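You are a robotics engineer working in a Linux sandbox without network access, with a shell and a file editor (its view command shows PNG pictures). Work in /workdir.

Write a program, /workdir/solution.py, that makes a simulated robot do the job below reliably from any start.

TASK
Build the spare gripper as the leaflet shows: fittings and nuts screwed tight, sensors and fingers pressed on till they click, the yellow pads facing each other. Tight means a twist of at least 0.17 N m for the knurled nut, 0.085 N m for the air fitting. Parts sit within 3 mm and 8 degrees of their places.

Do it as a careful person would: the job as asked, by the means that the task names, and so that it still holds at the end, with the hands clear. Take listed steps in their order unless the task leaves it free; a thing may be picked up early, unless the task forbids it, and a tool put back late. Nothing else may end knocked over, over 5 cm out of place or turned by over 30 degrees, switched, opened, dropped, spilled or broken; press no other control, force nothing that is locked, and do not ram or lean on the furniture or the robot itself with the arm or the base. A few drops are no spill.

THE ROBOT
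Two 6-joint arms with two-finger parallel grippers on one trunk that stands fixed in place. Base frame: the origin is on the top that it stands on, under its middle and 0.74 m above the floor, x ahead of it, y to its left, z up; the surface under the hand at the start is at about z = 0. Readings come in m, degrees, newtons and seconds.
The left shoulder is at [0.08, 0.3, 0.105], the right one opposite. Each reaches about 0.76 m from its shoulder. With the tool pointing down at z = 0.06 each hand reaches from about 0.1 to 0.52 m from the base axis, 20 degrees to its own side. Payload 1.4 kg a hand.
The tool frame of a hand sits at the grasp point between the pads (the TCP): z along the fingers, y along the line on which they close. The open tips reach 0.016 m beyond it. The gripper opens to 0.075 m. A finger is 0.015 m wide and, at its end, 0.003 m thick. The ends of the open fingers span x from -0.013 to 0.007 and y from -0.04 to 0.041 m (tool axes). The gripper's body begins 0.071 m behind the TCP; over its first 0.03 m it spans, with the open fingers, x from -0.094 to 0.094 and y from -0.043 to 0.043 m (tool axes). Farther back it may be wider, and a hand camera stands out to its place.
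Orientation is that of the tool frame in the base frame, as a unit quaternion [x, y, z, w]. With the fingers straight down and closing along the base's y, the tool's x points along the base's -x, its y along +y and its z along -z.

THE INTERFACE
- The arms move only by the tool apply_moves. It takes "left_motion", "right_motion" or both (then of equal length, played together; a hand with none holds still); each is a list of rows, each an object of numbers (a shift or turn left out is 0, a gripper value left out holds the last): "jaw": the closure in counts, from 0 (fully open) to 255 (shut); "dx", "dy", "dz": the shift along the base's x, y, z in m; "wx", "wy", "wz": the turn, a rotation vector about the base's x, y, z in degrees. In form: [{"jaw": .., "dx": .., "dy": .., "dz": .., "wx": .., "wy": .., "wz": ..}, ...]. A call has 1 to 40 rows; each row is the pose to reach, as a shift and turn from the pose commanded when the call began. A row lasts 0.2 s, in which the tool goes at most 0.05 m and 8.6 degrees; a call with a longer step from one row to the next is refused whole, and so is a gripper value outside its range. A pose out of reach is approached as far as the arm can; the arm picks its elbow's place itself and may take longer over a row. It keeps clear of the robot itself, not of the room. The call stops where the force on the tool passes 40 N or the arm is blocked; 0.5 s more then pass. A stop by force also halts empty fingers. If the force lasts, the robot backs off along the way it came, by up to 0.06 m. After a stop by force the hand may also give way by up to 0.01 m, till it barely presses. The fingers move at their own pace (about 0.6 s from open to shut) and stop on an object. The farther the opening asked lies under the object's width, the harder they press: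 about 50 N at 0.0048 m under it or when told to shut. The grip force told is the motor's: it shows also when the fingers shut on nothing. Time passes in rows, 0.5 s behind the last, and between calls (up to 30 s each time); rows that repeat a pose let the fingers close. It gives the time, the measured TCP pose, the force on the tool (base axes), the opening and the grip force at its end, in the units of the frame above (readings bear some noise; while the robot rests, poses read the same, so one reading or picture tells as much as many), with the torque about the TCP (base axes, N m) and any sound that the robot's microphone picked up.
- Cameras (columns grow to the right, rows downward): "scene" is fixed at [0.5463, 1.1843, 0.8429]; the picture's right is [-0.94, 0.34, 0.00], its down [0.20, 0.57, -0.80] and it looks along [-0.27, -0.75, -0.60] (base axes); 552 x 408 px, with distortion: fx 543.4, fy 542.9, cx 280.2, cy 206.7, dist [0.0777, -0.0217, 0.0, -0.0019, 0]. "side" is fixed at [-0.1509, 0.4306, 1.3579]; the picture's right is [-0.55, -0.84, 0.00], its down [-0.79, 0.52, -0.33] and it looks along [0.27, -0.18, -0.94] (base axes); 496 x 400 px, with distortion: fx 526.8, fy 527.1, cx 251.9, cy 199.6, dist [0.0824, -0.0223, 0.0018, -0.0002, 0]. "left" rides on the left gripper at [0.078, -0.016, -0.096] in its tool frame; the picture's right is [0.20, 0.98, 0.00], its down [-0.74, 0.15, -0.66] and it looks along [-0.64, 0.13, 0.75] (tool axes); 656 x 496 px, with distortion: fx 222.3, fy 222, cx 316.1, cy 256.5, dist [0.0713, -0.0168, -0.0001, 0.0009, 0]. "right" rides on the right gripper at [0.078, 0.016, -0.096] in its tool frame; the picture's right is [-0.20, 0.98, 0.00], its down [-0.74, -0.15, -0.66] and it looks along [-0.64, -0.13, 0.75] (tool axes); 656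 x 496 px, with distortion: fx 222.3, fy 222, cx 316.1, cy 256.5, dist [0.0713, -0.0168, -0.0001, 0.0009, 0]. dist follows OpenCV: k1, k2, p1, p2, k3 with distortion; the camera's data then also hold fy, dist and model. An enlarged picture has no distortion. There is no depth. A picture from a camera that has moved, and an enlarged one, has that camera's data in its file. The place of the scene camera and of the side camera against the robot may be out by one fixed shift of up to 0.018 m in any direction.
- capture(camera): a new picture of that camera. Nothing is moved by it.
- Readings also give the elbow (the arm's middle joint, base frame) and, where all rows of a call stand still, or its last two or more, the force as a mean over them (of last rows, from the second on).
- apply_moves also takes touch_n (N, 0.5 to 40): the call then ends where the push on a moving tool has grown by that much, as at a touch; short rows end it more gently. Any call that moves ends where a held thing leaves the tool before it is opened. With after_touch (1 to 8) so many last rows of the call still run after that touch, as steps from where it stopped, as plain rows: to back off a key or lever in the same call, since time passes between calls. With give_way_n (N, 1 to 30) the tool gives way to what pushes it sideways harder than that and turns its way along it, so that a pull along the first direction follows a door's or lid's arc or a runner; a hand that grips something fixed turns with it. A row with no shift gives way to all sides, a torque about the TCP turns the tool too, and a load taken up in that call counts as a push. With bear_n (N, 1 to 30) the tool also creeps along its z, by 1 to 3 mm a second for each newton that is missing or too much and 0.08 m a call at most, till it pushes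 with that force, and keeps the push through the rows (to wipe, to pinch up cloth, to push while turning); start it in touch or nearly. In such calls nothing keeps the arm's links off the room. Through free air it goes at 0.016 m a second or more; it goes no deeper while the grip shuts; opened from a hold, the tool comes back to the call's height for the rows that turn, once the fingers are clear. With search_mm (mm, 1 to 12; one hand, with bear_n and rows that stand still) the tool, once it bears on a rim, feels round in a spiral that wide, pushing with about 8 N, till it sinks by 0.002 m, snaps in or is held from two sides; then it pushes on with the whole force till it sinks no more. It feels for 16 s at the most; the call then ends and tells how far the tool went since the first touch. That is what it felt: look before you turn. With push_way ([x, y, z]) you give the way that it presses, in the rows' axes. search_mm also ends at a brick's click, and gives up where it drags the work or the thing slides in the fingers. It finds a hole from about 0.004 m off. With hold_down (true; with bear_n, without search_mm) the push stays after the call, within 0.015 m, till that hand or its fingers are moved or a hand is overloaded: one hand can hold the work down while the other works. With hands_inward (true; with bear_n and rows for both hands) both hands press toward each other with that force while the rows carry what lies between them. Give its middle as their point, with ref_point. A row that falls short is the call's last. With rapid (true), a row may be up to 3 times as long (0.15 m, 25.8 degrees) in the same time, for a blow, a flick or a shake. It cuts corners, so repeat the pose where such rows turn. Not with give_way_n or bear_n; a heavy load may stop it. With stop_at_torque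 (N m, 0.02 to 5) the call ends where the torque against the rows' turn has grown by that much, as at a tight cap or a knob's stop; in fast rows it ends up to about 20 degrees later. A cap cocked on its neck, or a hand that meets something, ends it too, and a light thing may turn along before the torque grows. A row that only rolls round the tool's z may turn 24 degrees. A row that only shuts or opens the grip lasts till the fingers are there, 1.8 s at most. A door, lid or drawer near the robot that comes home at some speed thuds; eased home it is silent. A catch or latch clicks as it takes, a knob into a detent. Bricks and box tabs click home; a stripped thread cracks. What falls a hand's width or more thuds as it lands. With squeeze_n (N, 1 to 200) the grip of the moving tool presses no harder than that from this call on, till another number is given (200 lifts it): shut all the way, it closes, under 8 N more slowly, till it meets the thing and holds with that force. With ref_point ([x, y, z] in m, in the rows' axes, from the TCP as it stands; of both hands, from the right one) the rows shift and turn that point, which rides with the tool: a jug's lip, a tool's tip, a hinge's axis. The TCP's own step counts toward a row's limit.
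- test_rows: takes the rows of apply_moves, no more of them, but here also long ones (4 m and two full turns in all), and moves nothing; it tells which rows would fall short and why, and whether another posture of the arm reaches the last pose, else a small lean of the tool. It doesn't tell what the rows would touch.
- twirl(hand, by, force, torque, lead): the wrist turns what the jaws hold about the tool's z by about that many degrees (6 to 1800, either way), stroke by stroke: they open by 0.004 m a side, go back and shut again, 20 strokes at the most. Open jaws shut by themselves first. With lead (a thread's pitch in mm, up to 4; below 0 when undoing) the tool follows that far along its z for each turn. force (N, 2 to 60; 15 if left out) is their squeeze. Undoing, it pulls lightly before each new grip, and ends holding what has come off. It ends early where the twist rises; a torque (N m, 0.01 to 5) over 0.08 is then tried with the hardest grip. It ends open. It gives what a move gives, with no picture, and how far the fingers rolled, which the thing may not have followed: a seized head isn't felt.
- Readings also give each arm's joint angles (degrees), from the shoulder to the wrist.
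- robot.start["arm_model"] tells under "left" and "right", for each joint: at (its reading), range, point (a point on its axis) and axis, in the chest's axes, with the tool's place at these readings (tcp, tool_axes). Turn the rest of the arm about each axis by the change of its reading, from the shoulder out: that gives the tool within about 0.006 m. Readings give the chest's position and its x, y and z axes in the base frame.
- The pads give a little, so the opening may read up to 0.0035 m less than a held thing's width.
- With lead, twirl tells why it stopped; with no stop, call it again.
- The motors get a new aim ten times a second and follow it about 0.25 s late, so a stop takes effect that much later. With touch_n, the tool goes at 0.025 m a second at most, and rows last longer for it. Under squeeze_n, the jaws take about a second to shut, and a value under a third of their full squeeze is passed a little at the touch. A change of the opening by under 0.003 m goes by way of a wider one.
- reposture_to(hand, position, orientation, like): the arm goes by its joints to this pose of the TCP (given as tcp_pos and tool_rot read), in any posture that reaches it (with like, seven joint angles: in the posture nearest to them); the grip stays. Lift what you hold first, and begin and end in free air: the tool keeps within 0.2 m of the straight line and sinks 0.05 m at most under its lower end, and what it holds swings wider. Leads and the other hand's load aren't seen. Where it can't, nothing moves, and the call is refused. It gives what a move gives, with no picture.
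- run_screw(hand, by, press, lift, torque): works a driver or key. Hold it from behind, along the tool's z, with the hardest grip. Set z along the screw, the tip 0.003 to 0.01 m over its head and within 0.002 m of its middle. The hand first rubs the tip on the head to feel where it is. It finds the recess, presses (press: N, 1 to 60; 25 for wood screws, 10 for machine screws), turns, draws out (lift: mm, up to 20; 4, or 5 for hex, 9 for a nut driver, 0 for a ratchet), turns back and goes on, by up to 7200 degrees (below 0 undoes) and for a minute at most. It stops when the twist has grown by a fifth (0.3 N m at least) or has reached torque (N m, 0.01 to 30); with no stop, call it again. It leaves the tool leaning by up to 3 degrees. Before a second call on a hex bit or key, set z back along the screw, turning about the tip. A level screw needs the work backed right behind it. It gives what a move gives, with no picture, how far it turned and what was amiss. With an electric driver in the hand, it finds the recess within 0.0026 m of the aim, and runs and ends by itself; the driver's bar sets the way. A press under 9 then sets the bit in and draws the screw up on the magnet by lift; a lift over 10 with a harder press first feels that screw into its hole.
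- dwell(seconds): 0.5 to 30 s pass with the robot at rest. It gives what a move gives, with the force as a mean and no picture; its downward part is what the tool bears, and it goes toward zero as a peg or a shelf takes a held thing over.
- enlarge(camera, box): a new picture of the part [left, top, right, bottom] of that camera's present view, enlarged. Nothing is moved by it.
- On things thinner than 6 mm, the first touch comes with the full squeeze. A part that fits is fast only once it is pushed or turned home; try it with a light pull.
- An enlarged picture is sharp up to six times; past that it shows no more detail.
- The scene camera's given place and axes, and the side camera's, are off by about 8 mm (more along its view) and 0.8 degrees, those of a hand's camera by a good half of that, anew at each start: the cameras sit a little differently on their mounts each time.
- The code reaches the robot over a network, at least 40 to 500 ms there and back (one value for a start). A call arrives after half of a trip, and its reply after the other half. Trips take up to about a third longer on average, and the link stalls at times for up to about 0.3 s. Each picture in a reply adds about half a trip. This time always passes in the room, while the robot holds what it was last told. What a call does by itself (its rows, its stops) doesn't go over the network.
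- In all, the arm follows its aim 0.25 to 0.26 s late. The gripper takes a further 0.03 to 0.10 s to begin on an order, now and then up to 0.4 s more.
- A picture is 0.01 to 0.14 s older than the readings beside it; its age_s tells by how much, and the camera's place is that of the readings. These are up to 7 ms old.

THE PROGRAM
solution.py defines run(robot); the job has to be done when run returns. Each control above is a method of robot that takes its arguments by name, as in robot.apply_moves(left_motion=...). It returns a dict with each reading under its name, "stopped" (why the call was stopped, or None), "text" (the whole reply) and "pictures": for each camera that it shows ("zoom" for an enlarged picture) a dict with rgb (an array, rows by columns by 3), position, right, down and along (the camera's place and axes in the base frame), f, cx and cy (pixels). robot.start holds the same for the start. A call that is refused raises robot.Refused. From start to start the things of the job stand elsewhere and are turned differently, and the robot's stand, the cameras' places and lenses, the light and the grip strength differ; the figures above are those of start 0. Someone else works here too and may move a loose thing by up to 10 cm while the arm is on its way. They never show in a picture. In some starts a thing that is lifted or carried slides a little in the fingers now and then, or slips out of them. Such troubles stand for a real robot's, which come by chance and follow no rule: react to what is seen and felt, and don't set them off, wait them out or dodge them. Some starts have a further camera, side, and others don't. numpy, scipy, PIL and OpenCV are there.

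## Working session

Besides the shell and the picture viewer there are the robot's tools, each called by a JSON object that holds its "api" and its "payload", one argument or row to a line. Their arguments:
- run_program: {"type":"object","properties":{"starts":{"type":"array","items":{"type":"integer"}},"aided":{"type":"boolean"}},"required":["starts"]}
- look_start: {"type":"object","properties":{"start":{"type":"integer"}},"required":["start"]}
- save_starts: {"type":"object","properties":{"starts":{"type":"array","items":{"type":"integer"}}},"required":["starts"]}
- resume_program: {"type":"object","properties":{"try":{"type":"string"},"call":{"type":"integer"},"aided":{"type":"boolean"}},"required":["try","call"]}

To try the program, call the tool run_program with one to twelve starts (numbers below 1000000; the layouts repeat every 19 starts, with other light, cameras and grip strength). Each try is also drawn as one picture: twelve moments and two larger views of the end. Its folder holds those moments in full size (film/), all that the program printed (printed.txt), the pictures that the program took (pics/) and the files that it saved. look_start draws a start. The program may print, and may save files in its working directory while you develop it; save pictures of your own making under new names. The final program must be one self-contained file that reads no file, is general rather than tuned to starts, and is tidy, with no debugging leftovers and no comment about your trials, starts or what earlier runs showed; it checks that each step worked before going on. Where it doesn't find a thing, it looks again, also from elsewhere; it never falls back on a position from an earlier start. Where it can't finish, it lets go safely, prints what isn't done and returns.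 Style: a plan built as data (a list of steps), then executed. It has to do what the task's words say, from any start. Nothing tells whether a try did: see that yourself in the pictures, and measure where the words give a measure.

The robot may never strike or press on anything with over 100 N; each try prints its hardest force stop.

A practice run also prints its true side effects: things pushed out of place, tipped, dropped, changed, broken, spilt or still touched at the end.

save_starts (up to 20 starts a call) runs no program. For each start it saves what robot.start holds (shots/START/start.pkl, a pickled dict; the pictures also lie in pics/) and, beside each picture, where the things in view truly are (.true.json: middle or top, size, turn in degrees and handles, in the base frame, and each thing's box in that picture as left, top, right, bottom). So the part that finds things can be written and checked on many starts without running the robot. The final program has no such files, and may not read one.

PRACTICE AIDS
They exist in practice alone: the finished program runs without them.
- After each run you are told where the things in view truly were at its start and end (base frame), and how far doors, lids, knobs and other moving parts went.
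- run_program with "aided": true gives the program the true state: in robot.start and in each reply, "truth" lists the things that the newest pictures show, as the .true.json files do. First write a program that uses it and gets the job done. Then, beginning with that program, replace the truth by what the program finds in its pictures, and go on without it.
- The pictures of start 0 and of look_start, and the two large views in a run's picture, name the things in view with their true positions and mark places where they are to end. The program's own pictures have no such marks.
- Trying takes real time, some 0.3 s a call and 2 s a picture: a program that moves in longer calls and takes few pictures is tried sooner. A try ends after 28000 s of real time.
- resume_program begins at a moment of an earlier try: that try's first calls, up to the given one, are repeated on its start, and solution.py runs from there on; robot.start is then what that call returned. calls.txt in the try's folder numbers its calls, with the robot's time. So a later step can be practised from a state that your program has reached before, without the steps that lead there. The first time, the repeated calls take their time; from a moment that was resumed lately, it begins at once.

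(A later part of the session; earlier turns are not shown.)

```bash
cd /workdir && cat sight.py kinds.py
```

```text
from shapes import *

# Log colour against the table's (green, red over green, blue over green), and the spread of each.
PAINTS = {"table": ((-0.03, 0, 0), (0.13, 0.035, 0.035)), "shade": ((-0.3, 0, 0), (0.3, 0.035, 0.035)),
          "grey": ((-0.1, 0.13, -0.12), (0.45, 0.04, 0.04)), "slate": ((-0.85, 0.12, -0.08), (0.3, 0.04, 0.04)),
          "mirror": ((-0.3, 0.03, -0.04), (0.5, 0.08, 0.07)), "black": ((-2.8, 0.1, -0.07), (0.7, 0.2, 0.2)),
          "orange": ((-0.55, 1.02, -1.7), (0.4, 0.12, 0.5)), "yellow": ((0.1, 0.24, -2.3), (0.45, 0.08, 0.7)),
          "brass": ((-0.65, 0.37, -1.2), (0.65, 0.09, 0.42)), "blue": ((0, -0.27, 0.3), (0.35, 0.1, 0.08)),
          "coal": ((-1.5, 0.08, -0.06), (0.35, 0.07, 0.07))}
COATS = {"bare": ("table", "shade"), "grey": ("grey", "slate"), "slate": ("slate", "coal"),
         "black": ("black", "coal", "slate"), **{name: (name,) for name in ("orange", "yellow", "brass", "blue")}}


def chroma(rgb):
    tones = np.log(cv2.GaussianBlur(rgb.astype(np.float32), (0, 0), 1.0) + 4)
    return tones - tones[..., 1:2] * np.float32((1, 0, 1))


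def pixel_grid(view, step):
    return np.mgrid[step // 2:view.rgb.shape[0]:step, step // 2:view.rgb.shape[1]:step][::-1].reshape(2, -1).T


def silhouette(view, shape, at, canvas=None, values=None):
    """Draws the solids of a shape, the nearest last, each with its paint's value. Steel mirrors but on its top."""
    canvas = np.zeros(view.rgb.shape[:2], np.uint8) if canvas is None else canvas
    solids = [(carry(at, corners), coat) for corners, _, coat in shape.solids]
    for corners, coat in sorted(solids, key=lambda solid: -np.linalg.norm(solid[0].mean(0) - view.pose[:3, 3])):
        if ((corners - view.pose[:3, 3]) @ view.pose[:3, 2]).min() > 5:
            pixels = (view.project(corners) * 8).round().astype(np.int32)
            if values and coat == "steel":
                cv2.fillConvexPoly(canvas, cv2.convexHull(pixels), values["chrome"], shift=3)
                pixels = pixels[corners[:, 2] > corners[:, 2].max() - min(3.0, 0.5 * np.ptp(corners[:, 2]))]
            cv2.fillConvexPoly(canvas, cv2.convexHull(pixels), values[coat] if values else 1, shift=3)
    return canvas


def grown(mask, radius):
    size = 2 * int(max(radius, 1)) + 1
    return cv2.dilate(mask.astype(np.uint8), cv2.getStructuringElement(cv2.MORPH_ELLIPSE, (size, size))) > 0


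def table_colour(views):
    """The commonest colour of the table in front of the robot, as one camera renders it."""
    tones = []
    for view in views:
        pixels = pixel_grid(view, 8)
        x, y, _ = view.hit(pixels).T
        tones.append(chroma(view.rgb)[tuple(pixels[(x > 60) & (x < 400) & (np.abs(y) < 400)].T[::-1])])
    tones = np.vstack(tones)
    mode = np.median(tones, 0)
    for width in (0.15, 0.08, 0.05, 0.03, 0.03):
        mode = np.average(tones, 0, np.exp(-0.5 * (((tones - mode) / (width, 0.5, width)) ** 2).sum(1)))
    return mode


class Paints:
    """For each pixel of a view, how likely it shows each paint."""

    def __init__(self, view, table):
        red, green, blue = cv2.split((chroma(view.rgb) - table).astype(np.float32))
        self.free = ~grown(silhouette(view, *view.screens[0][:2]), 4) if view.screens else np.ones(red.shape, bool)
        weight = np.exp(-0.5 * (red ** 2 + blue ** 2) / 0.04 ** 2 - 0.5 * (green / 0.6) ** 2) * self.free
        smooth = lambda image: cv2.blur(cv2.blur(image.astype(np.float32), (41, 41)), (41, 41))
        green = green - smooth(weight * green) / (smooth(weight) + 0.01)
        odds = {name: np.exp(-0.5 * sum(((tone - m) / s) ** 2 for tone, m, s in zip((green, red, blue), mean, spread)))
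                / np.prod(spread) ** 0.8 for name, (mean, spread) in PAINTS.items()}
        total = sum(odds.values()) + 0.1
        self.shares = {coat: (255 * sum(odds[name] for name in names) / total).astype(np.uint8) for coat, names in COATS.items()}
        glare = np.clip((view.rgb.min(2) - 205.0) * 8, 0, 255).astype(np.uint8)
        self.shares["steel"] = np.maximum(self.shares["grey"], glare)

    def share(self, coat, window=np.s_[:]):
        return self.shares[coat][window].astype(np.float32) / 255


def likeness(view, shape, at, screens=()):
    """How well a shape's paints fill its outline, with bare table around (0 to 1), and how much of it is in view."""
    corners, eye = carry(at, shape.corners()), view.pose[:3, 3]
    if ((corners - eye) @ view.pose[:3, 2]).min() < 30:
        return 0.0, 0.0
    coats = {coat: i + 1 for i, coat in enumerate(sorted({coat for _, _, coat in shape.solids} | {"chrome"}))}
    margin, pixels = int(np.clip(4 * view.scale(at[:3, 3]), 4, 18)), view.project(corners)
    low, high = pixels.min(0) - margin, pixels.max(0) + margin
    (left, top), (right, bottom) = np.clip([low, high + 1], 0, view.rgb.shape[1::-1]).astype(int)
    if min(right - left, bottom - top) < margin:
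        return 0.0, 0.0
    window = np.s_[top:bottom, left:right]
    labels, free = silhouette(view, shape, at, values=coats)[window], view.paints.free[window]
    rim = grown(labels, margin) & ~grown(labels, margin / 2)
    for other, where, _ in screens:
        outside = ~grown(silhouette(view, other, where)[window], 2)
        rim &= outside
        if other.hides(carry(inv(where), eye), carry(inv(where), corners)).any():
            free = free & outside
    owns = {coat: (labels == label) & free for coat, label in coats.items() if coat != "chrome"}
    fills = [(view.paints.share(coat, window)[own].mean(), own.sum() ** 0.7) for coat, own in owns.items() if own.any()]
    if not fills:
        return 0.0, 0.0
    shares, weights = np.array(fills).T
    around = (view.paints.share("bare", window)[rim & free].sum() + 10) / ((rim & free).sum() + 20)
    seen = free[labels > 0].mean() * min(labels.size / np.prod(high - low), 1)
    return np.exp(np.average(np.log(shares + 0.03), weights=weights)) * (0.25 + 0.75 * around), seen


def overlay(views, coats, others, grid, size, levels):
    """For some levels, maps of some paints outside the other parts: their mean share in the views, and the share they agree on.

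    grid takes a map's cells to x and y.
    """
    totals = np.zeros((len(levels), size[1], size[0], 3), np.float32)
    columns, rows = (np.arange(count, dtype=np.float32) for count in size)
    for view in views:
        known = np.zeros(view.rgb.shape[:2], np.uint8)
        for part in others:
            silhouette(view, part.shape, part.at, known)
        free = (view.paints.free & ~grown(known, 2)).astype(np.float32)
        share = cv2.blur(sum(map(view.paints.share, coats)), (2, 2))
        key = cv2.merge([share * free, np.log(share + 0.02) * free, free])
        camera = np.c_[np.r_[np.diag(view.focal), [[0, 0]]], np.r_[view.centre, 1]] @ inv(view.pose)[:3]
        for total, level in zip(totals, levels):
            warp = np.c_[camera[:, :2], camera[:, 3] + camera[:, 2] * level] @ grid
            depth = np.add.outer(rows * np.float32(warp[2, 1]), columns * np.float32(warp[2, 0])) + np.float32(warp[2, 2])
            weight = np.where((depth > 60) & (depth < 520), 250 / depth.clip(60), 0)
            total += cv2.warpPerspective(key, warp, size, flags=cv2.INTER_LINEAR | cv2.WARP_INVERSE_MAP) * weight[..., None]
    shares, logs, weights = np.moveaxis(totals, -1, 0)
    return [dict(zip(levels, maps)) for maps in ((shares + 0.03) / (weights + 0.2), np.exp((logs - 0.2) / (weights + 0.2)))]


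class Stance:
    """One way in which a kind of part rests on the table, with probe points in and around its main paints."""

    def __init__(self, shape, coats, rest, period):
        self.shape, self.coats, self.rest = shape, coats, rest
        self.upright = rest[2, 2] > 0.9
        corners = carry(rest, np.vstack([points for points, _, paint in shape.solids if paint in coats]))
        self.size = np.ptp(corners, axis=0)[:2].max()
        self.step = max(2.0, self.size / 28)
        self.yaws = np.arange(0, period, 6.0 if self.size > 100 else 10.0 if self.size > 50 else 15.0) if period else Z[:1]
        low, high, margin = corners.min(0), corners.max(0), max(1.5 * self.step, 3.5)
        cloud = np.random.default_rng(0).uniform(low - 2 * margin, high + 2 * margin, (20000, 3))
        cloud[:, 2] = high[2] - 0.8 - 5 * np.floor((high[2] - cloud[:, 2]) / 5)
        local = carry(inv(rest), cloud)
        inner = cloud[(shape.distance(local, coats) < -0.5) & (shape.distance(local + 10 * rest[2, :3]) > 0)]
        levels, counts = np.unique(inner[:, 2], return_counts=True)
        self.levels, count = levels[np.argsort(-counts)[:3]], 15 if self.size > 100 else 8 if self.size > 30 else 4
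        around = cloud[np.abs(shape.distance(local) - 1.5 * margin) < 0.5 * margin]
        sector = np.argmax((around - (low + high) / 2) / (high - low + 3 * margin) @ np.array([X, Y, -X, -Y]).T, 1)
        self.probes = [points[np.isin(points[:, 2], self.levels)][:count * (4 if points is inner else 1)]
                       for points in [inner] + [around[sector == k] for k in range(4)]]

    def sweep(self, views, area, others, most):
        """Likely spots in an area (x, x, y, y) by paint alone: for each its score and a few poses."""
        border = int(np.linalg.norm(np.vstack(self.probes)[:, :2], axis=1).max() / self.step) + 1
        width, height = (int((area[i + 1] - area[i]) / self.step) + 1 for i in (0, 2))
        grid = np.array([[self.step, 0, area[0] - border * self.step], [0, self.step, area[2] - border * self.step], [0, 0, 1]])
        mean, agreed = overlay(views, self.coats, others, grid, (width + 2 * border, height + 2 * border), self.levels)

        def paint(maps, probes, yaw):
            cells = (probes @ turn(Z * yaw).T / self.step).round().astype(int) + border
            return sum(maps[z][y:y + height, x:x + width] for (x, y, _), z in zip(cells, probes[:, 2])) / len(probes)

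        scores = np.zeros((len(self.yaws), height, width), np.float32)
        for score, yaw in zip(scores, self.yaws):
            sides = [paint(agreed, probes, yaw) for probes in self.probes[1:]]
            score += paint(mean, self.probes[0], yaw) - 0.15 * sum(sides) - 0.4 * np.max(sides, 0)
        spots, near = [], int((0.5 * self.size + 5) / self.step)
        while len(spots) < most and scores.max() > 0.2:
            _, y, x = np.unravel_index(scores.argmax(), scores.shape)
            top, left = max(y - near, 0), max(x - near, 0)
            local, poses = scores[:, top:y + near, left:x + near], []
            spots.append((local.max(), poses))
            while len(poses) < 6 and local.max() > 0.7 * spots[-1][0]:
                j, y, x = np.unravel_index(local.argmax(), local.shape)
                poses.append(flat(area[0] + (left + x) * self.step, area[2] + (top + y) * self.step, 0, self.yaws[j]) @ self.rest)
                local[np.abs(wrap(self.yaws - self.yaws[j])) < 25] = 0
            local[:] = 0
        return spots


class Sighting:
    """A shape fitted in a view, starting from a pose; worth (0 to 1) tells how convincing it is."""

    def __init__(self, view, shape, start, spread, reach, screens=()):
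        self.view, self.shape, self.screens = view, shape, screens
        self.at, self.match, certainty = fit(view, shape, start, spread, reach, view.screens + list(screens))
        self.noise = np.linalg.inv(certainty - 0.999 * np.diag(1 / np.asarray(spread, float) ** 2))
        self.relative = inv(view.pose) @ self.at

    @cached_property
    def likeness(self):
        return likeness(self.view, self.shape, self.view.pose @ self.relative, self.screens)

    @property
    def seen(self):
        return self.likeness[1]

    @property
    def worth(self):
        return (self.match * self.likeness[0]) ** 0.5

    @property
    def proof(self):
        """The stricter measure for a close view: edges on every side and of every direction, and bare table around."""
        view, at = self.view, self.view.pose @ self.relative
        scale = view.scale(at[:3, 3])
        width = max(1.5, 0.4 * scale)
        edges = Edges(view, self.shape, at, 3 * width, view.screens + list(self.screens), 2.0 if scale > 3 else 1.0)
        if len(edges.points) < 10:
            return 0.0
        support, weakest = edges.support(at, width), []
        for vectors, period in ((edges.normals, 180), (edges.pixels - edges.pixels.mean(0), 360)):
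            bearings = np.degrees(np.arctan2(vectors[:, 1], vectors[:, 0]))
            sectors = np.abs(wrap(bearings - np.arange(12)[:, None] * period / 12, period)) < period / 6
            weakest.append(((sectors @ support + 1) / (sectors.sum(1) + 2)).min())
        own = silhouette(view, self.shape, at)
        rim = grown(own, 6 * scale) & ~grown(own, 2 * scale) & view.paints.free
        for other, where, _ in self.screens:
            rim &= ~grown(silhouette(view, other, where), 2 * scale)
        bare = (view.paints.share("bare")[rim].sum() + 10) / (rim.sum() + 20)
        return (support.mean() ** 2 * np.prod(weakest) * bare ** 2 * self.likeness[0]) ** (1 / 7)


def seek(view, shape, guess, spread, span, screens=(), spins=(0,), by="worth"):
    """The best sighting of a shape within span mm of a guess."""
    starts = [at for spin in spins
              for at in likely_places(view, shape, guess @ flat(0, 0, 0, spin), span, view.screens + list(screens))]
    return max((Sighting(view, shape, at, spread, span / 8 + 1, screens) for at in starts), key=attrgetter(by))
from sight import *


class Kind:
    """A kind of part: its looks, how many there are and how it may rest.

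    period is the turn after which it looks the same (0: round); bases are the heights of its frame when upright;
    falls are the turns by which it can tip over.
    """

    def __init__(self, name, count, shape, coats, period, bases=(0.0,), falls=()):
        self.name, self.count, self.shape, self.period = name, count, shape, period
        self.middle = (shape.corners().min(0) + shape.corners().max(0)) / 2
        self.reach = np.linalg.norm(shape.corners() - self.middle, axis=1).max()
        self.stances = [Stance(shape, coats.split(), pose(Z * base), period if period > 60 else 0) for base in bases]
        for fall in falls:
            tipped = pose(rot=turn(fall)) @ pose(-self.middle)
            rest = pose(-Z * carry(tipped, shape.corners())[:, 2].min()) @ tipped
            self.stances.append(Stance(shape, coats.split(), rest, 0 if rest[2, 2] < -0.9 else 360))

    def spins(self, stance):
        """The turns about its own axis by which a part may have been mistaken from afar."""
        return {60: (0, -20, 20), 360: (0, -25, 25, 180)}.get(self.period, (0,)) if stance.upright else (0,)

    def spin(self, at, like):
        """The turn about the part's own axis that changes nothing of its looks and brings a pose nearest to another."""
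        angle = yaw_of(inv(at) @ like)
        return flat(0, 0, 0, angle - (wrap(angle, self.period) if self.period else 0))


KINDS = {kind.name: kind for kind in (
    Kind("housing", 1, housing_shape(), "grey", 360, [TOP]),
    Kind("cover", 1, cover_shape(), "orange", 180, [12.0, 0.0]),
    Kind("holder", 1, holder_shape(), "grey", 180),
    Kind("sensor", 2, sensor_shape(), "yellow", 0, falls=[90 * Y]),
    Kind("fitting", 2, fitting_shape(), "blue", 60, falls=[90 * X]),
    Kind("nut", 2, nut_shape(), "brass", 0, falls=[90 * Y, 180 * Y]),
    Kind("pinion", 1, pinion_shape(), "brass", 0, falls=[90 * Y, 180 * Y]),
    Kind("finger", 2, finger_shape(), "black yellow", 360, falls=[90 * Y, -90 * Y, -90 * X]),
    Kind("rack", 2, rack_shape(), "steel", 360, falls=[90 * X, -90 * X]),
    Kind("dowel", 2, dowel_shape(), "steel", 0, falls=[90 * Y]))}
REST = Kind("cover rest", 1, rest_shape(), "grey", 180)


class Calibration:
    """Kalman filter over both arms' errors and the places of the parts.

    For each arm: joint offsets (6), the stand's shift and lean (6), the camera's seat (6) and the tool's length.
    """
    ARM = 19

    def __init__(self):
        self.state = np.tile(np.r_[0, 0.75, 0.1, 0, 0, 0, 2, 0, -4, 0, -0.9, 0, np.zeros(6), -2.5], 2)
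        arm = np.r_[0.3, 0.35, 0.25, 2.3, 1.1, 2.5, 1.2, 2, 1.3, 0.2, 0.4, 0.2, 6, 6, 6, 0.5, 0.5, 0.5, 1.3]
        self.spread = np.diag(np.tile(arm, 2) ** 2)

    def add(self, count):
        """Room for so many more numbers; gives their indices."""
        self.state, self.spread = np.pad(self.state, (0, count)), np.pad(self.spread, (0, count))
        return np.arange(len(self.state) - count, len(self.state))

    def reset(self, indices, values, spread):
        self.state[indices] = values
        self.spread[indices, :] = self.spread[:, indices] = 0
        self.loosen(indices, spread)

    def loosen(self, indices, spread):
        self.spread[indices, indices] += np.asarray(spread, float) ** 2

    def update(self, misfit, noise, indices, gate=np.inf):
        """Takes in a measurement unless it is too surprising; misfit(state) is how far a state is from explaining it."""
        state, nudges = self.state, 0.01 * np.eye(len(self.state))[indices]
        slopes = np.zeros((len(noise), len(state)))
        for _ in range(2):
            base = misfit(state)
            slopes[:, indices] = np.array([misfit(state + step) - base for step in nudges]).T / 0.01
            news = base + slopes @ (self.state - state)
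            total = slopes @ self.spread @ slopes.T + noise
            gain = self.spread @ slopes.T @ np.linalg.inv(total)
            state = self.state - gain @ news
        if news @ np.linalg.solve(total, news) > gate:
            return False
        self.state, self.spread = state, self.spread - gain @ total @ gain.T
        return True


class Part:
    """One part. While it rests on the table, its place and turn are in the calibration."""

    def __init__(self, kind, calibration, worth=1.0):
        self.kind, self.calibration, self.worth = kind, calibration, worth
        self.slot, self.stance = calibration.add(3), None

    @property
    def shape(self):
        return self.kind.shape

    def put(self, at, stance, spread=(40, 40, 20)):
        place = at @ inv(stance.rest)
        self.stance = stance
        self.calibration.reset(self.slot, (place[0, 3], place[1, 3], yaw_of(place)), spread)

    def pose(self, state):
        x, y, yaw = state[self.slot]
        return flat(x, y, 0, yaw) @ self.stance.rest

    @property
    def at(self):
        return self.pose(self.calibration.state)

    @property
    def middle(self):
        return carry(self.at, self.kind.middle)

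    def learn(self, sighting, gate=30):
        """Takes a sighting of this part into the calibration; tells whether it fitted in."""
        view = sighting.view.hand.place(sighting.view)
        seen = view.pose @ sighting.relative
        relative = sighting.relative @ self.kind.spin(seen, self.at)
        ray, large = seen[:3, 3] - view.pose[:3, 3], self.stance.size > 100
        noise = 9 * sighting.noise + np.diag([0.6, 0.6, 0.45] + ([0.25, 0.25, 0.2] if large else [9, 9, 1])) ** 2
        noise[:3, :3] += np.outer(ray, ray) * (0.002 if large else 0.025) ** 2
        fitted = self.calibration.update(
            lambda state: gap(view.corrector(state) @ view.hand.mount(state) @ relative, self.pose(state)),
            noise, np.r_[view.hand.share, self.slot], gate)
        view.hand.place(view)
        return fitted


def neighbours(kind, at, parts):
    """The other parts near a part at a pose, as screens that may hide something of it."""
    return [(part.shape, part.at, 0.5) for part in parts
            if 0 < np.linalg.norm(part.middle - carry(at, kind.middle)) < part.kind.reach + kind.reach + 30]


class Candidate:
    """A guess at a resting part, judged in every view that shows it."""

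    def __init__(self, kind, stance, at, views, others):
        self.kind, self.stance, self.at, self.screens = kind, stance, at, neighbours(kind, at, others)
        shown = [(view, *likeness(view, kind.shape, at, self.screens)) for view in views
                 if view.inside(view.project(self.middle), -40) and 0 < view.scale(self.middle) / view.focal[0] * 520 > 1]
        self.views = [view for view, _, seen in shown if seen > 0.3]
        self.worth = self.mean([(view, like, seen) for view, like, seen in shown if seen > 0.3])

    @property
    def middle(self):
        return carry(self.at, self.kind.middle)

    def mean(self, scores):
        """The mean of the views' scores; a view counts by its size, and for less if it disagrees."""
        weights = [seen ** 2 * min(view.scale(self.middle), 2.0) * (0.5 + score) for view, score, seen in scores]
        return (np.dot(weights, [score for _, score, _ in scores]) + 0.06) / (sum(weights) + 0.2)

    def judge(self, slack=1.0):
        """Fits the edges in each view; slack widens the play that the cameras' poses are given."""
        tilt = slack * 0.5 if self.stance.upright else 4.0
        spread, self.sightings = (4 * slack, 4 * slack, 1.5 * slack, tilt, tilt, 10), []
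        merit, step = lambda sighting: sighting.worth * sighting.seen, self.stance.step
        first = [seek(view, self.kind.shape, self.at, spread, 2 * step + 4, self.screens) for view in self.views]
        self.at = max(first, key=merit).at
        for own in first:
            shared = Sighting(own.view, self.kind.shape, self.at, spread, step, self.screens)
            near = np.abs(gap(own.at @ self.kind.spin(own.at, self.at), self.at)).max() < 7
            self.sightings.append(max(own, shared, key=merit) if near else shared)
        self.sightings.sort(key=merit, reverse=True)
        self.worth = self.mean([(s.view, s.worth, s.seen) for s in self.sightings])
        return self

    def prove(self, view):
        """Judges the guess anew in one close view, more strictly if the part is to be lying."""
        sighting = seek(view, self.kind.shape, self.at, (4, 4, 2, 1, 1, 10), 12, self.screens, self.kind.spins(self.stance))
        self.at, self.sightings, self.worth = sighting.at, [sighting], sighting.proof + (0.15 if self.stance.upright else 0.07)
        return self

    def clashes(self, part):
        return part.kind is not REST and min(part.shape.distance(carry(inv(part.at), self.middle[None]))[0],
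                                             self.kind.shape.distance(carry(inv(self.at), part.middle[None]))[0]) < 3


def spot(kind, stances, views, area, others, most, slack=1.0):
    """The likeliest candidates for a kind of part where none of the other parts is, the best first."""
    spots = []
    for stance in stances:
        vague = stance.size < 15 or stance.upright and stance.size < 100
        for score, poses in stance.sweep(views, area, others, 4 * kind.count + 12 * vague):
            guesses = sorted((Candidate(kind, stance, at, views, others) for at in poses), key=lambda c: -c.worth)
            if guesses[0].worth > 0.2 and not any(map(guesses[0].clashes, others)):
                spots.append((score + guesses[0].worth, [c for c in guesses[:2] if c.views and c.worth > 0.8 * guesses[0].worth]))
    spots.sort(key=lambda pair: -pair[0])
    return sorted((c.judge(slack) for _, guesses in spots[:most] for c in guesses), key=lambda c: -c.worth)
```

```bash
cd /workdir && cat debug.py x9.py off.py mk.py; sed -n 1,263p vis.py
```

```text
import pickle, sys, time, copy, os
np.set_printoptions(precision=2,suppress=True,linewidth=200)
class Counted:
    def __init__(s,robot): s.__dict__.update(robot=robot,n=0,start=robot.start,Refused=robot.Refused,t=0,truth=robot.start.get('truth'),truths=[robot.start.get('truth') or []])
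    def __getattr__(s,name):
        f=getattr(s.robot,name)
        def call(**kw):
            try: r=f(**kw)
            finally: s.n+=1
            s.t=r.get('time_s',s.t)
            if r.get('truth'): s.truth=r['truth']; s.truths[1:]=[r['truth']]
            return r
        return call
SHAPES={k:v.shape for k,v in KINDS.items()}
ROBOT=None; NOTE=[0]
def say(*a): print(f'[{ROBOT.n} {ROBOT.t:.0f}s]',*a,file=open('log.txt','a'),flush=True)
def note(tag,view,shape=None,at=None,match=None,**kw):
    if ROBOT is None: return
    NOTE[0]+=1; name=f'n{ROBOT.n:04d}_{tag}'+(f'{NOTE[0]}' if tag=='over' else '')
    kind=[k for k,v in SHAPES.items() if v is shape]
    d=dict(pose=view.pose,focal=view.focal,centre=view.centre,dist=view.dist,png=cv2.imencode('.jpg',view.rgb,[1,93])[1],kind=kind[0] if kind else None,sh=None if kind or shape is None else shape.__dict__,at=at,match=match,tool=getattr(view,'tool',None),width=getattr(view,'width',None),side=getattr(getattr(view,'hand',None),'side',None),**kw)
    pickle.dump(d,open(name+'.pkl','wb'))
def extra(reply):
    keys=('time_s','left_','right_','chest'); return ' | '.join(l for l in reply['text'].split('\n') if not l.startswith(keys) and 'joints allow' not in l)
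def state(h,tag=''):
    say(tag,'p',h.tool[:3,3],'lag',gap(h.read,h.aim)[:3].round(1),'f',h.force,'tq',h.torque,f'w {h.width:.1f} g {h.squeeze:.0f}',extra(h.reply))
NAMES={'gripper housing':'housing','pinion':'pinion','gripper cover':'cover','toothed jaw':'rack','dowel pin':'dowel','gripper finger':'finger','knurled nut':'nut','air fitting':'fitting','jaw sensor':'sensor','pin holder':'holder'}
def true_things(truth=None):
    out={}
    for t in truth or ROBOT.truth:
        if t['name'] in NAMES:
            k=NAMES[t['name']]; at=flat(t['centre'][0]*1000,t['centre'][1]*1000,t['foot_top_z'][0]*1000,t['yaw'])
            out.setdefault(k,[]).append(at@flat(0,2.5,TOP) if k=='housing' else at)
    return out
class Pk(pickle.Pickler):
    def persistent_id(s,o):
        if isinstance(o,Counted): return ('robot',)
        if isinstance(o,type) and globals().get(o.__name__) is o and o.__module__ in ('<run_path>','__main__'): return ('cls',o.__name__)
        if isinstance(o,Kind) and (KINDS.get(o.name) is o or o is REST): return ('kind',o.name)
        if isinstance(o,Stance): return next((('stance',k.name,i) for k in KINDS.values() for i,st in enumerate(k.stances) if st is o),None)
        if isinstance(o,Shape):
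            for k,v in SHAPES.items():
                if v is o: return ('shape',k)
        if type(o).__name__=='function' and '<locals>' in o.__qualname__: return ('none',)
class Up(pickle.Unpickler):
    def persistent_load(s,p): return ROBOT if p[0]=='robot' else globals()[p[1]] if p[0]=='cls' else SHAPES[p[1]] if p[0]=='shape' else KINDS.get(p[1],REST) if p[0]=='kind' else KINDS[p[1]].stances[p[2]] if p[0]=='stance' else None
def checkpoint(obj,tag):
    Pk(open(f'ck_{tag}.pk','wb')).dump((ROBOT.n,obj)); say('CHECKPOINT',tag)
def restore(path):
    ROBOT.n,obj=Up(open('/workdir/runs/'+path,'rb')).load(); return obj
def begin(robot):
    global ROBOT
    ROBOT=Counted(robot); return ROBOT

import traceback
def P_(t): return flat(t['centre'][0]*1000,t['centre'][1]*1000,t['foot_top_z'][0]*1000,t['yaw'])
def true_gap(part):
    T=[t for tr in ROBOT.truths[-1:]+ROBOT.truths[:1] for t in tr if NAMES.get(t['name'])==part.kind.name]
    if not T: return ''
    t=min(T,key=lambda t:np.linalg.norm(np.multiply(t['centre'],1000)-part.middle)); return f"true {(np.multiply(t['centre'],1000)-part.middle)[:2].round(1)} yaw {t['yaw']} tilt {t['tilt']}"
def truth_of(step):
    T=ROBOT.truth or []; H=[t for t in T if t['name']=='gripper housing']; M=[t for t in T if NAMES.get(t['name'])==step.kind]
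    if not H or not M: return ''
    Hh=P_(H[0])@flat(0,2.5,TOP); t=min(M,key=lambda t:np.linalg.norm((inv(Hh)@P_(t))[:3,3]-step.site[:3,3])); r=inv(Hh)@P_(t)
    return f"TRUE {(r[:3,3]-step.site[:3,3]).round(1)} yaw {yaw_of(inv(step.site)@r):.0f} tilt {t['tilt']} H {H[0]['centre'][:2]} {H[0]['yaw']}"
FAULT={'drop':False}
RNG=[None]
_swing=Hand.swing
def swing(self,stations,**options):
    if self.hold and FAULT['drop']:
        FAULT['drop']=False
        self.allow(0.2); reads=[self.aim]
        for station in stations: reads+=self.chain.sweep(reads[-1],station)+[station]
        k=int(RNG[0].integers(1,max(2,int(len(reads)*0.6)))); part=self.hold.part
        if k>1: self.play(reads[1:k],**options)
        say('INJECT drop',part.kind.name,k,len(reads),self.hold.at[:3,3])
        self.play((reads[k:]+[reads[-1]])[:2],opening=self.width+8); self.grip(0)
        ROBOT.capture(camera='scene'); say('INJECT now',[(np.round(np.multiply(t['centre'],1000)).tolist(),t['yaw'],t['tilt']) for t in ROBOT.truth if NAMES.get(t['name']) in (part.kind.name,'housing')])
        raise Dropped(part,self.tool[:3,3])
    return _swing(self,stations,**options)
Hand.swing=swing
def displace(room,part):
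    r=RNG[0]
    for _ in range(300):
        d=r.uniform(15,100); a=r.uniform(0,360); at=pose(turn(Z*a)@X*d)@part.at@flat(0,0,0,r.uniform(-25,25))
        pts=carry(at,part.shape.points[::5])
        if room.distance(pts,part).min()>12 and 110<at[0,3]<420 and abs(at[1,3])<480:
            say('INJECT move',part.kind.name,part.at[:2,3],'->',at[:2,3],round(yaw_of(inv(part.at)@at)))
            part.put(at,part.stance,(1,1,1)); return
def verdict(robot):
    robot.capture(camera='scene')
    say('VERDICT',' '.join(f"{s.kind[:3]}{truth_of(s).split(' H ')[0][4:].replace(' yaw ','y').replace(' tilt ','t').replace(' ',',')}" for s in PLAN))
def run(robot):
    robot=begin(robot); B=Builder(robot); B.finder.survey()
    r=RNG[0]=np.random.default_rng(int(abs(robot.start['left_tcp_pos'][0]*1e4+robot.start['right_tcp_pos'][2]*1e6)))
    order=[2,3,4,5,6,7,8,9,10,11,12,13,0,1] if r.random()<0 else list(range(14))
    faults={i:'drop' for i in (1,6,9,11,12,13)}
    print=lambda *a:None
    for i in order:
        step=PLAN[i]; checkpoint(B,str(i)); say('=====',step.name,f'cpu {time.process_time():.0f}',faults.get(i))
        FAULT['drop']=faults.get(i)=='drop'
        if faults.get(i)=='housing' and B.room.all('housing'): displace(B.room,B.room.housing)
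        if faults.get(i)=='part' and B.room.all(step.kind): displace(B.room,min(B.room.all(step.kind),key=lambda part: best_route(B.room,part,step).cost))
        try: B.carry_out(step)
        except Exception as e:
            say('FAILED',repr(e),[f'{f.name}:{f.lineno}' for f in traceback.extract_tb(e.__traceback__)]); B.finder.clues=[]
            B.withdraw()
            if i in (3,4,7): break
    B.withdraw()
    say('DONE',f'cpu {time.process_time():.0f}'); verdict(ROBOT)
_print=print
def print(*a,**k):
    if 'file' in k: _print(*a,**k)
# offline: exec the built solution in this namespace
import os; os.environ['OMP_NUM_THREADS']='1'
exec(compile(open('/workdir/solution.py').read(),'solution.py','exec'),globals())
import glob
class _R: n=0; t=0; truth=None; truths=[[]]
ROBOT=_R(); QUIET=[True]
def say(*a):
    if not QUIET[0]: print(*a)
def note(*a,**k): pass
class Pk2(Pk):
    def persistent_id(s,o):
        if type(o).__name__=='Replay': return ('robot',)
        if isinstance(o,type) and globals().get(o.__name__) is o and o.__module__=='off': return ('cls',o.__name__)
        return super().persistent_id(o)
def load(path): return Up(open(path,'rb')).load()
def unpack(r): return {**r,'pictures':{k:{**p,'rgb':cv2.imdecode(p['png'],1)} for k,p in r['pictures'].items()}}
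class Replay:
    def __init__(s,i):
        d=pickle.load(open(sorted(glob.glob(f'/workdir/runs/*_start{i}/survey.pkl'))[-1],'rb')); s.start=unpack(d['start']); s.log=d['log']; s.i=0
    def __getattr__(s,name):
        def call(**kw):
            n,k,r=s.log[s.i]; s.i+=1; assert n==name,(n,name); return unpack(r)
        return call
def surveyed(i):
    R=Replay(i); B=Builder(R); views=[]
    for h in B.room.hands:
        for j in range(7):
            while R.log[R.i][0]=='apply_moves' and (j or R.log[R.i+1][0]=='apply_moves' and R.log[R.i+2][0]=='apply_moves'): h.take(R.apply_moves())
            if j==0:
                if R.log[R.i+1][0]=='apply_moves': h.take(R.apply_moves())
                h.aim=h.read; h.find_camera()
            views.append(h.look())
        h.table=table_colour(views[-7:]); h.reply=None
    B.finder.calibrate(views); B.finder.take_stock(views,TABLE); return B
#!/usr/bin/env python3
import sys,re
mods=open('/workdir/modules.txt').read().split()
src=''
for f in mods+['debug.py']+sys.argv[1:]:
    t=open('/workdir/'+f).read(); t=re.sub(r'^from (%s) import \*\n'%'|'.join(m[:-3] for m in mods),'',t,flags=re.M); src+=t+'\n\n'
open('/workdir/solution.py','w').write(src); compile(src,'s','exec')
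from geo import *


class View:
    """A picture with its camera: pose (camera to world), pinhole and distortion."""

    def __init__(self, picture):
        self.rgb = picture.get("rgb")
        axes = np.array([picture["right"], picture["down"], picture["along"]], float).T
        self.pose = pose(np.array(picture["position"]) * 1000, squared(axes))
        self.focal = np.array([picture["f"], picture.get("fy", picture["f"])])
        self.centre = np.array([picture["cx"], picture["cy"]])
        self.dist = np.array(picture.get("dist", np.zeros(5)), float)
        self._tones = {}

    def project(self, points):
        local = (np.asarray(points, float) - self.pose[:3, 3]) @ self.pose[:3, :3]
        xy = local[..., :2] / np.maximum(local[..., 2:], 1.0)
        r2 = np.minimum((xy ** 2).sum(-1, keepdims=True), 3.5)
        return xy * (1 + self.dist[0] * r2 + self.dist[1] * r2 ** 2) * self.focal + self.centre

    def ray(self, pixels):
        seen = xy = (np.asarray(pixels, float) - self.centre) / self.focal
        for _ in range(6):
            r2 = np.minimum((xy ** 2).sum(-1, keepdims=True), 3.5)
            xy = seen / (1 + self.dist[0] * r2 + self.dist[1] * r2 ** 2)
        return np.concatenate([xy, np.ones_like(xy[..., :1])], -1) @ self.pose[:3, :3].T

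    def hit(self, pixels, height=0.0):
        ray = self.ray(pixels)
        return self.pose[:3, 3] + ray * (height - self.pose[2, 3]) / np.minimum(ray[..., 2:], -1e-3)

    def inside(self, pixels, margin=3):
        rows, columns = self.rgb.shape[:2]
        return ((pixels >= margin) & (pixels < (columns - margin, rows - margin))).all(-1)

    def scale(self, point):
        """Pixels per mm at a point."""
        return self.focal[0] / ((point - self.pose[:3, 3]) @ self.pose[:3, 2])

    @cached_property
    def paints(self):
        return Paints(self, self.hand.table)

    def tones(self, blur=1.0):
        """Log colours in thousandths, so that contrast doesn't depend on the light."""
        if blur not in self._tones:
            smooth = cv2.GaussianBlur(self.rgb.astype(np.float32), (0, 0), blur)
            self._tones[blur] = (1000 * np.log(smooth + 0.3 * np.median(self.rgb[::4, ::4]) + 5)).astype(np.int16)
        return self._tones[blur]


def sample(image, pixels, border=cv2.BORDER_REPLICATE):
    pixels = np.asarray(pixels, np.float32)
    return cv2.remap(image, pixels[..., 0], pixels[..., 1], cv2.INTER_LINEAR, borderMode=border)


class Shape:
    """A part as the camera sees it: edges, round walls and convex solids that hide what is behind."""

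    def __init__(self, step=1.5):
        self.step = step
        self.points, self.tangents = np.zeros((0, 3)), np.zeros((0, 3))
        self.walls, self.solids, self.coat = [], [], "grey"

    def paint(self, coat):
        """Sets the paint of the solids that follow."""
        self.coat = coat
        return self

    def edge(self, points, tangents):
        self.points = np.r_[self.points, points]
        self.tangents = np.r_[self.tangents, np.broadcast_to(tangents, np.shape(points))]
        return self

    def line(self, a, b):
        a, b = np.array(a, float), np.array(b, float)
        count = max(2, int(np.linalg.norm(b - a) / self.step + 0.37))
        return self.edge(a + np.outer((np.arange(count) + 0.5) / count, b - a), unit(b - a))

    def loop(self, corners):
        for a, b in zip(corners, np.roll(corners, 1, 0)):
            self.line(a, b)
        return self

    def ring(self, radius, z, x=0.0, y=0.0):
        phi = np.linspace(0, 2 * np.pi, max(32, int(2 * np.pi * radius / self.step + 0.37)), endpoint=False)
        c, s = np.cos(phi), np.sin(phi)
        return self.edge(np.c_[x + radius * c, y + radius * s, z + 0 * c], np.c_[-s, c, 0 * c])

    def solid(self, corners):
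        hull = ConvexHull(corners)
        self.solids.append((np.array(corners, float), np.unique(hull.equations.round(6), axis=0), self.coat))
        return self

    def block(self, x0, x1, y0, y1, z0, z1, edges=""):
        """A box; edges tells which of its top, bottom and side edges show."""
        plan = [(x0, y0), (x1, y0), (x1, y1), (x0, y1)]
        top, bottom = ([(x, y, z) for x, y in plan] for z in (z1, z0))
        if "t" in edges:
            self.loop(top)
        if "b" in edges:
            self.loop(bottom)
        if "s" in edges:
            for a, b in zip(top, bottom):
                self.line(a, b)
        return self.solid(top + bottom)

    def barrel(self, radius, z0, z1, x=0.0, y=0.0, edges="s"):
        """An upright cylinder; edges as for a block."""
        if "t" in edges:
            self.ring(radius, z1, x, y)
        if "b" in edges:
            self.ring(radius, z0, x, y)
        if "s" in edges:
            count = max(2, int((z1 - z0) / self.step + 0.37))
            self.walls += [(x, y, z0 + (z1 - z0) * (i + 0.5) / count, radius) for i in range(count)]
        phi = np.linspace(0, 2 * np.pi, 16, endpoint=False)
        return self.solid([(x + radius * np.cos(p), y + radius * np.sin(p), z) for p in phi for z in (z0, z1)])

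    def outline(self, eye):
        """All edge points and tangents, with those of the round walls as seen from eye."""
        if not self.walls:
            return self.points, self.tangents
        walls = np.array(self.walls)
        away = eye[:2] - walls[:, :2]
        bearing = np.arctan2(away[:, 1], away[:, 0])
        spread = np.arccos(np.clip(walls[:, 3] / np.linalg.norm(away, axis=1), 0, 1))
        rims = [walls[:, :3] + walls[:, 3:] * np.c_[np.cos(phi), np.sin(phi), 0 * phi]
                for phi in (bearing - spread, bearing + spread)]
        return np.vstack([self.points] + rims), np.r_[self.tangents, np.tile(Z, (2 * len(walls), 1))]

    def join(self, other, at, edges=True, walls=True):
        """Adds another shape at a pose."""
        if edges:
            self.edge(carry(at, other.points), other.tangents @ at[:3, :3].T)
        if walls:
            self.walls += [(*carry(at, wall[:3]), wall[3]) for wall in other.walls]
        self.solids += [(carry(at, corners), planes @ inv(at), coat) for corners, planes, coat in other.solids]
        return self

    def corners(self):
        return np.vstack([corners for corners, _, _ in self.solids])

    def distance(self, points, coats=None):
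        """About how far each point is from the solids (of some paints); negative inside."""
        return np.min([(points @ planes[:, :3].T + planes[:, 3]).max(1)
                       for _, planes, paint in self.solids if not coats or paint in coats], 0)

    def hides(self, eye, points, grow=-0.25):
        """Which of the points lie behind or in a solid, each grown by so much."""
        hidden = np.zeros(len(points), bool)
        for _, planes, _ in self.solids:
            room = -(planes[:, :3] @ eye + planes[:, 3] - grow)
            rate = (points - eye) @ planes[:, :3].T
            reach = room / np.where(np.abs(rate) < 1e-9, 1e-9, rate)
            enter = np.where(rate < 0, reach, 0).max(1)
            leave = np.where(rate >= 0, reach, 1).min(1)
            hidden |= enter < np.minimum(leave, 1)
        return hidden


class Edges:
    """The edges of a shape at a pose in one view, with the contrast found across each."""

    def __init__(self, view, shape, at, reach, screens=(), blur=1.0):
        eye = view.pose[:3, 3]
        local_eye = carry(inv(at), eye)
        points, tangents = shape.outline(local_eye)
        world = carry(at, points)
        pixels = view.project(world)
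        along = view.project(carry(at, points + 0.1 * tangents)) - pixels
        length = np.linalg.norm(along, axis=1)
        keep = view.inside(pixels) & (length > 0.02 * view.scale(at[:3, 3]))
        keep[keep] = ~shape.hides(local_eye, points[keep])
        for other, where, grow in screens:
            back = inv(where)
            keep[keep] = ~other.hides(carry(back, eye), carry(back, world[keep]), grow)
        self.view, self.points, self.pixels = view, points[keep], pixels[keep]
        self.keep = keep  # debug
        along = along[keep] / length[keep, None]
        self.normals = along[:, ::-1] * (1, -1)
        self.offsets = np.arange(-reach, reach + 0.01, 0.5 * blur)
        self.contrast = np.zeros((len(along), len(self.offsets)))
        if len(along):
            steps = np.arange(-2, len(self.offsets) + 2) * 0.5 * blur - reach
            across = self.pixels[:, None] + steps[:, None] * self.normals[:, None]
            tones = sum(sample(view.tones(blur), across + k * blur * along[:, None]) for k in (-1.5, 0, 1.5)) / np.float32(3000)
            rise = np.sqrt(((tones[:, 3:] - tones[:, :-3]) ** 2).mean(-1))
            rise = (rise[:, 1:] + rise[:, :-1]) / 2
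            self.peaks(rise)

    def peaks(self, rise):
        """Keeps the local maxima of the contrast, placed to a fraction of a step."""
        left, mid, right = rise[:, :-2], rise[:, 1:-1], rise[:, 2:]
        top = (mid > left) & (mid >= right)
        shift = 0.5 * (right - left) / np.maximum(2 * mid - left - right, 1e-6)
        self.spots = self.offsets[1:-1] + np.where(top, shift, 0) * (self.offsets[1] - self.offsets[0])
        self.contrast = np.where(top, mid ** 2 / (mid ** 2 + 0.05 ** 2), 0)

    def offset(self, at):
        return ((self.view.project(carry(at, self.points)) - self.pixels) * self.normals).sum(1)

    def pull(self, now, width):
        """Where the picture's edges draw each point, and how firmly."""
        weight = self.contrast * np.exp(-0.5 * ((self.spots - now[:, None]) / width) ** 2)
        total = weight.sum(1)
        return (weight * self.spots).sum(1) / (total + 1e-9), total / (total + 0.3)

    def support(self, at, width=1.2):
        """For each point, how well a clear edge lies on it (0 to 1)."""
        return (self.contrast * np.exp(-0.5 * ((self.spots - self.offset(at)[:, None]) / width) ** 2)).max(1)


def fit(view, shape, start, spread, reach=4.0, screens=(), prior=None):
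    """The pose near start whose edges match the picture, with its share of matched edges and its certainty.

    spread holds the expected error of the prior pose (mm and degrees, world axes); reach is the search width in mm.
    """
    prior = start if prior is None else prior
    stiffness = np.diag(1 / np.asarray(spread, float) ** 2)
    at, width = start, max(reach * view.scale(start[:3, 3]) / 2, 1.5)
    while True:
        edges = Edges(view, shape, at, 3 * width + 2, screens, blur=2.0 if width > 8 else 1.0)
        if len(edges.points) < 10:
            return at, 0.0, stiffness
        base = edges.offset(at)
        slopes = np.array([edges.offset(nudge(at, 0.01 * e)) - base for e in np.eye(6)]).T / 0.01
        step, start_gap = np.zeros(6), gap(at, prior)
        for narrow in np.geomspace(1, 0.5, 6):
            now = slopes @ step
            goal, weight = edges.pull(now, max(width * narrow, 1.0))
            weight = weight / (max(width * narrow, 1.0) ** 2 + 1)
            certainty = slopes.T @ (slopes * weight[:, None]) + stiffness
            step += np.linalg.solve(certainty, slopes.T @ (weight * (goal - now)) - stiffness @ (start_gap + step))
        at = nudge(at, step)
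        if width <= 1.5:
            return at, float(edges.support(at).mean()), certainty
        width = max(width / 2, 1.5)


def likely_places(view, shape, at, span, screens, most=2):
    """The level shifts of a pose, by up to span mm, under which the shape's edges line up best with the picture's."""
    edges, middle = Edges(view, shape, at, 2, screens), carry(at, shape.corners().mean(0))
    if len(edges.points) < 10:
        return [at]
    count = int(np.clip(span * view.scale(middle) / 1.5, 2, 12))
    step = span * view.scale(middle) / count
    corner = (edges.pixels.min(0) - (count + 2) * step).clip(0).astype(int)
    right, bottom = (edges.pixels.max(0) + (count + 2) * step).astype(int)
    dx, dy = (cv2.Sobel(view.tones()[corner[1]:bottom, corner[0]:right], cv2.CV_32F, k, 1 - k, scale=0.001)
              for k in (1, 0))
    xx, xy, yy = (cv2.GaussianBlur(cv2.transform(p, np.ones((1, 3))), (0, 0), 0.5 * step) for p in (dx * dx, dx * dy, dy * dy))
    grain = cv2.merge([xx - yy, 2 * xy]) / (xx + yy + 0.03)[..., None]
    shifts = np.mgrid[-count:count + 1, -count:count + 1].reshape(2, -1).T * step
    pixels, (u, v) = edges.pixels[::len(edges.pixels) // 300 + 1], edges.normals[::len(edges.pixels) // 300 + 1].T
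    scores = (sample(grain, pixels - corner + shifts[:, None], cv2.BORDER_CONSTANT) * np.c_[u * u - v * v, 2 * u * v]).sum((1, 2))
    places = []
    for _ in range(most):
        best = shifts[scores.argmax()]
        places.append(pose(view.hit(view.project(middle) + best, middle[2]) - middle) @ at)
        scores[np.linalg.norm(shifts - best, axis=1) < 2.5 * step] = -np.inf
    return places
```

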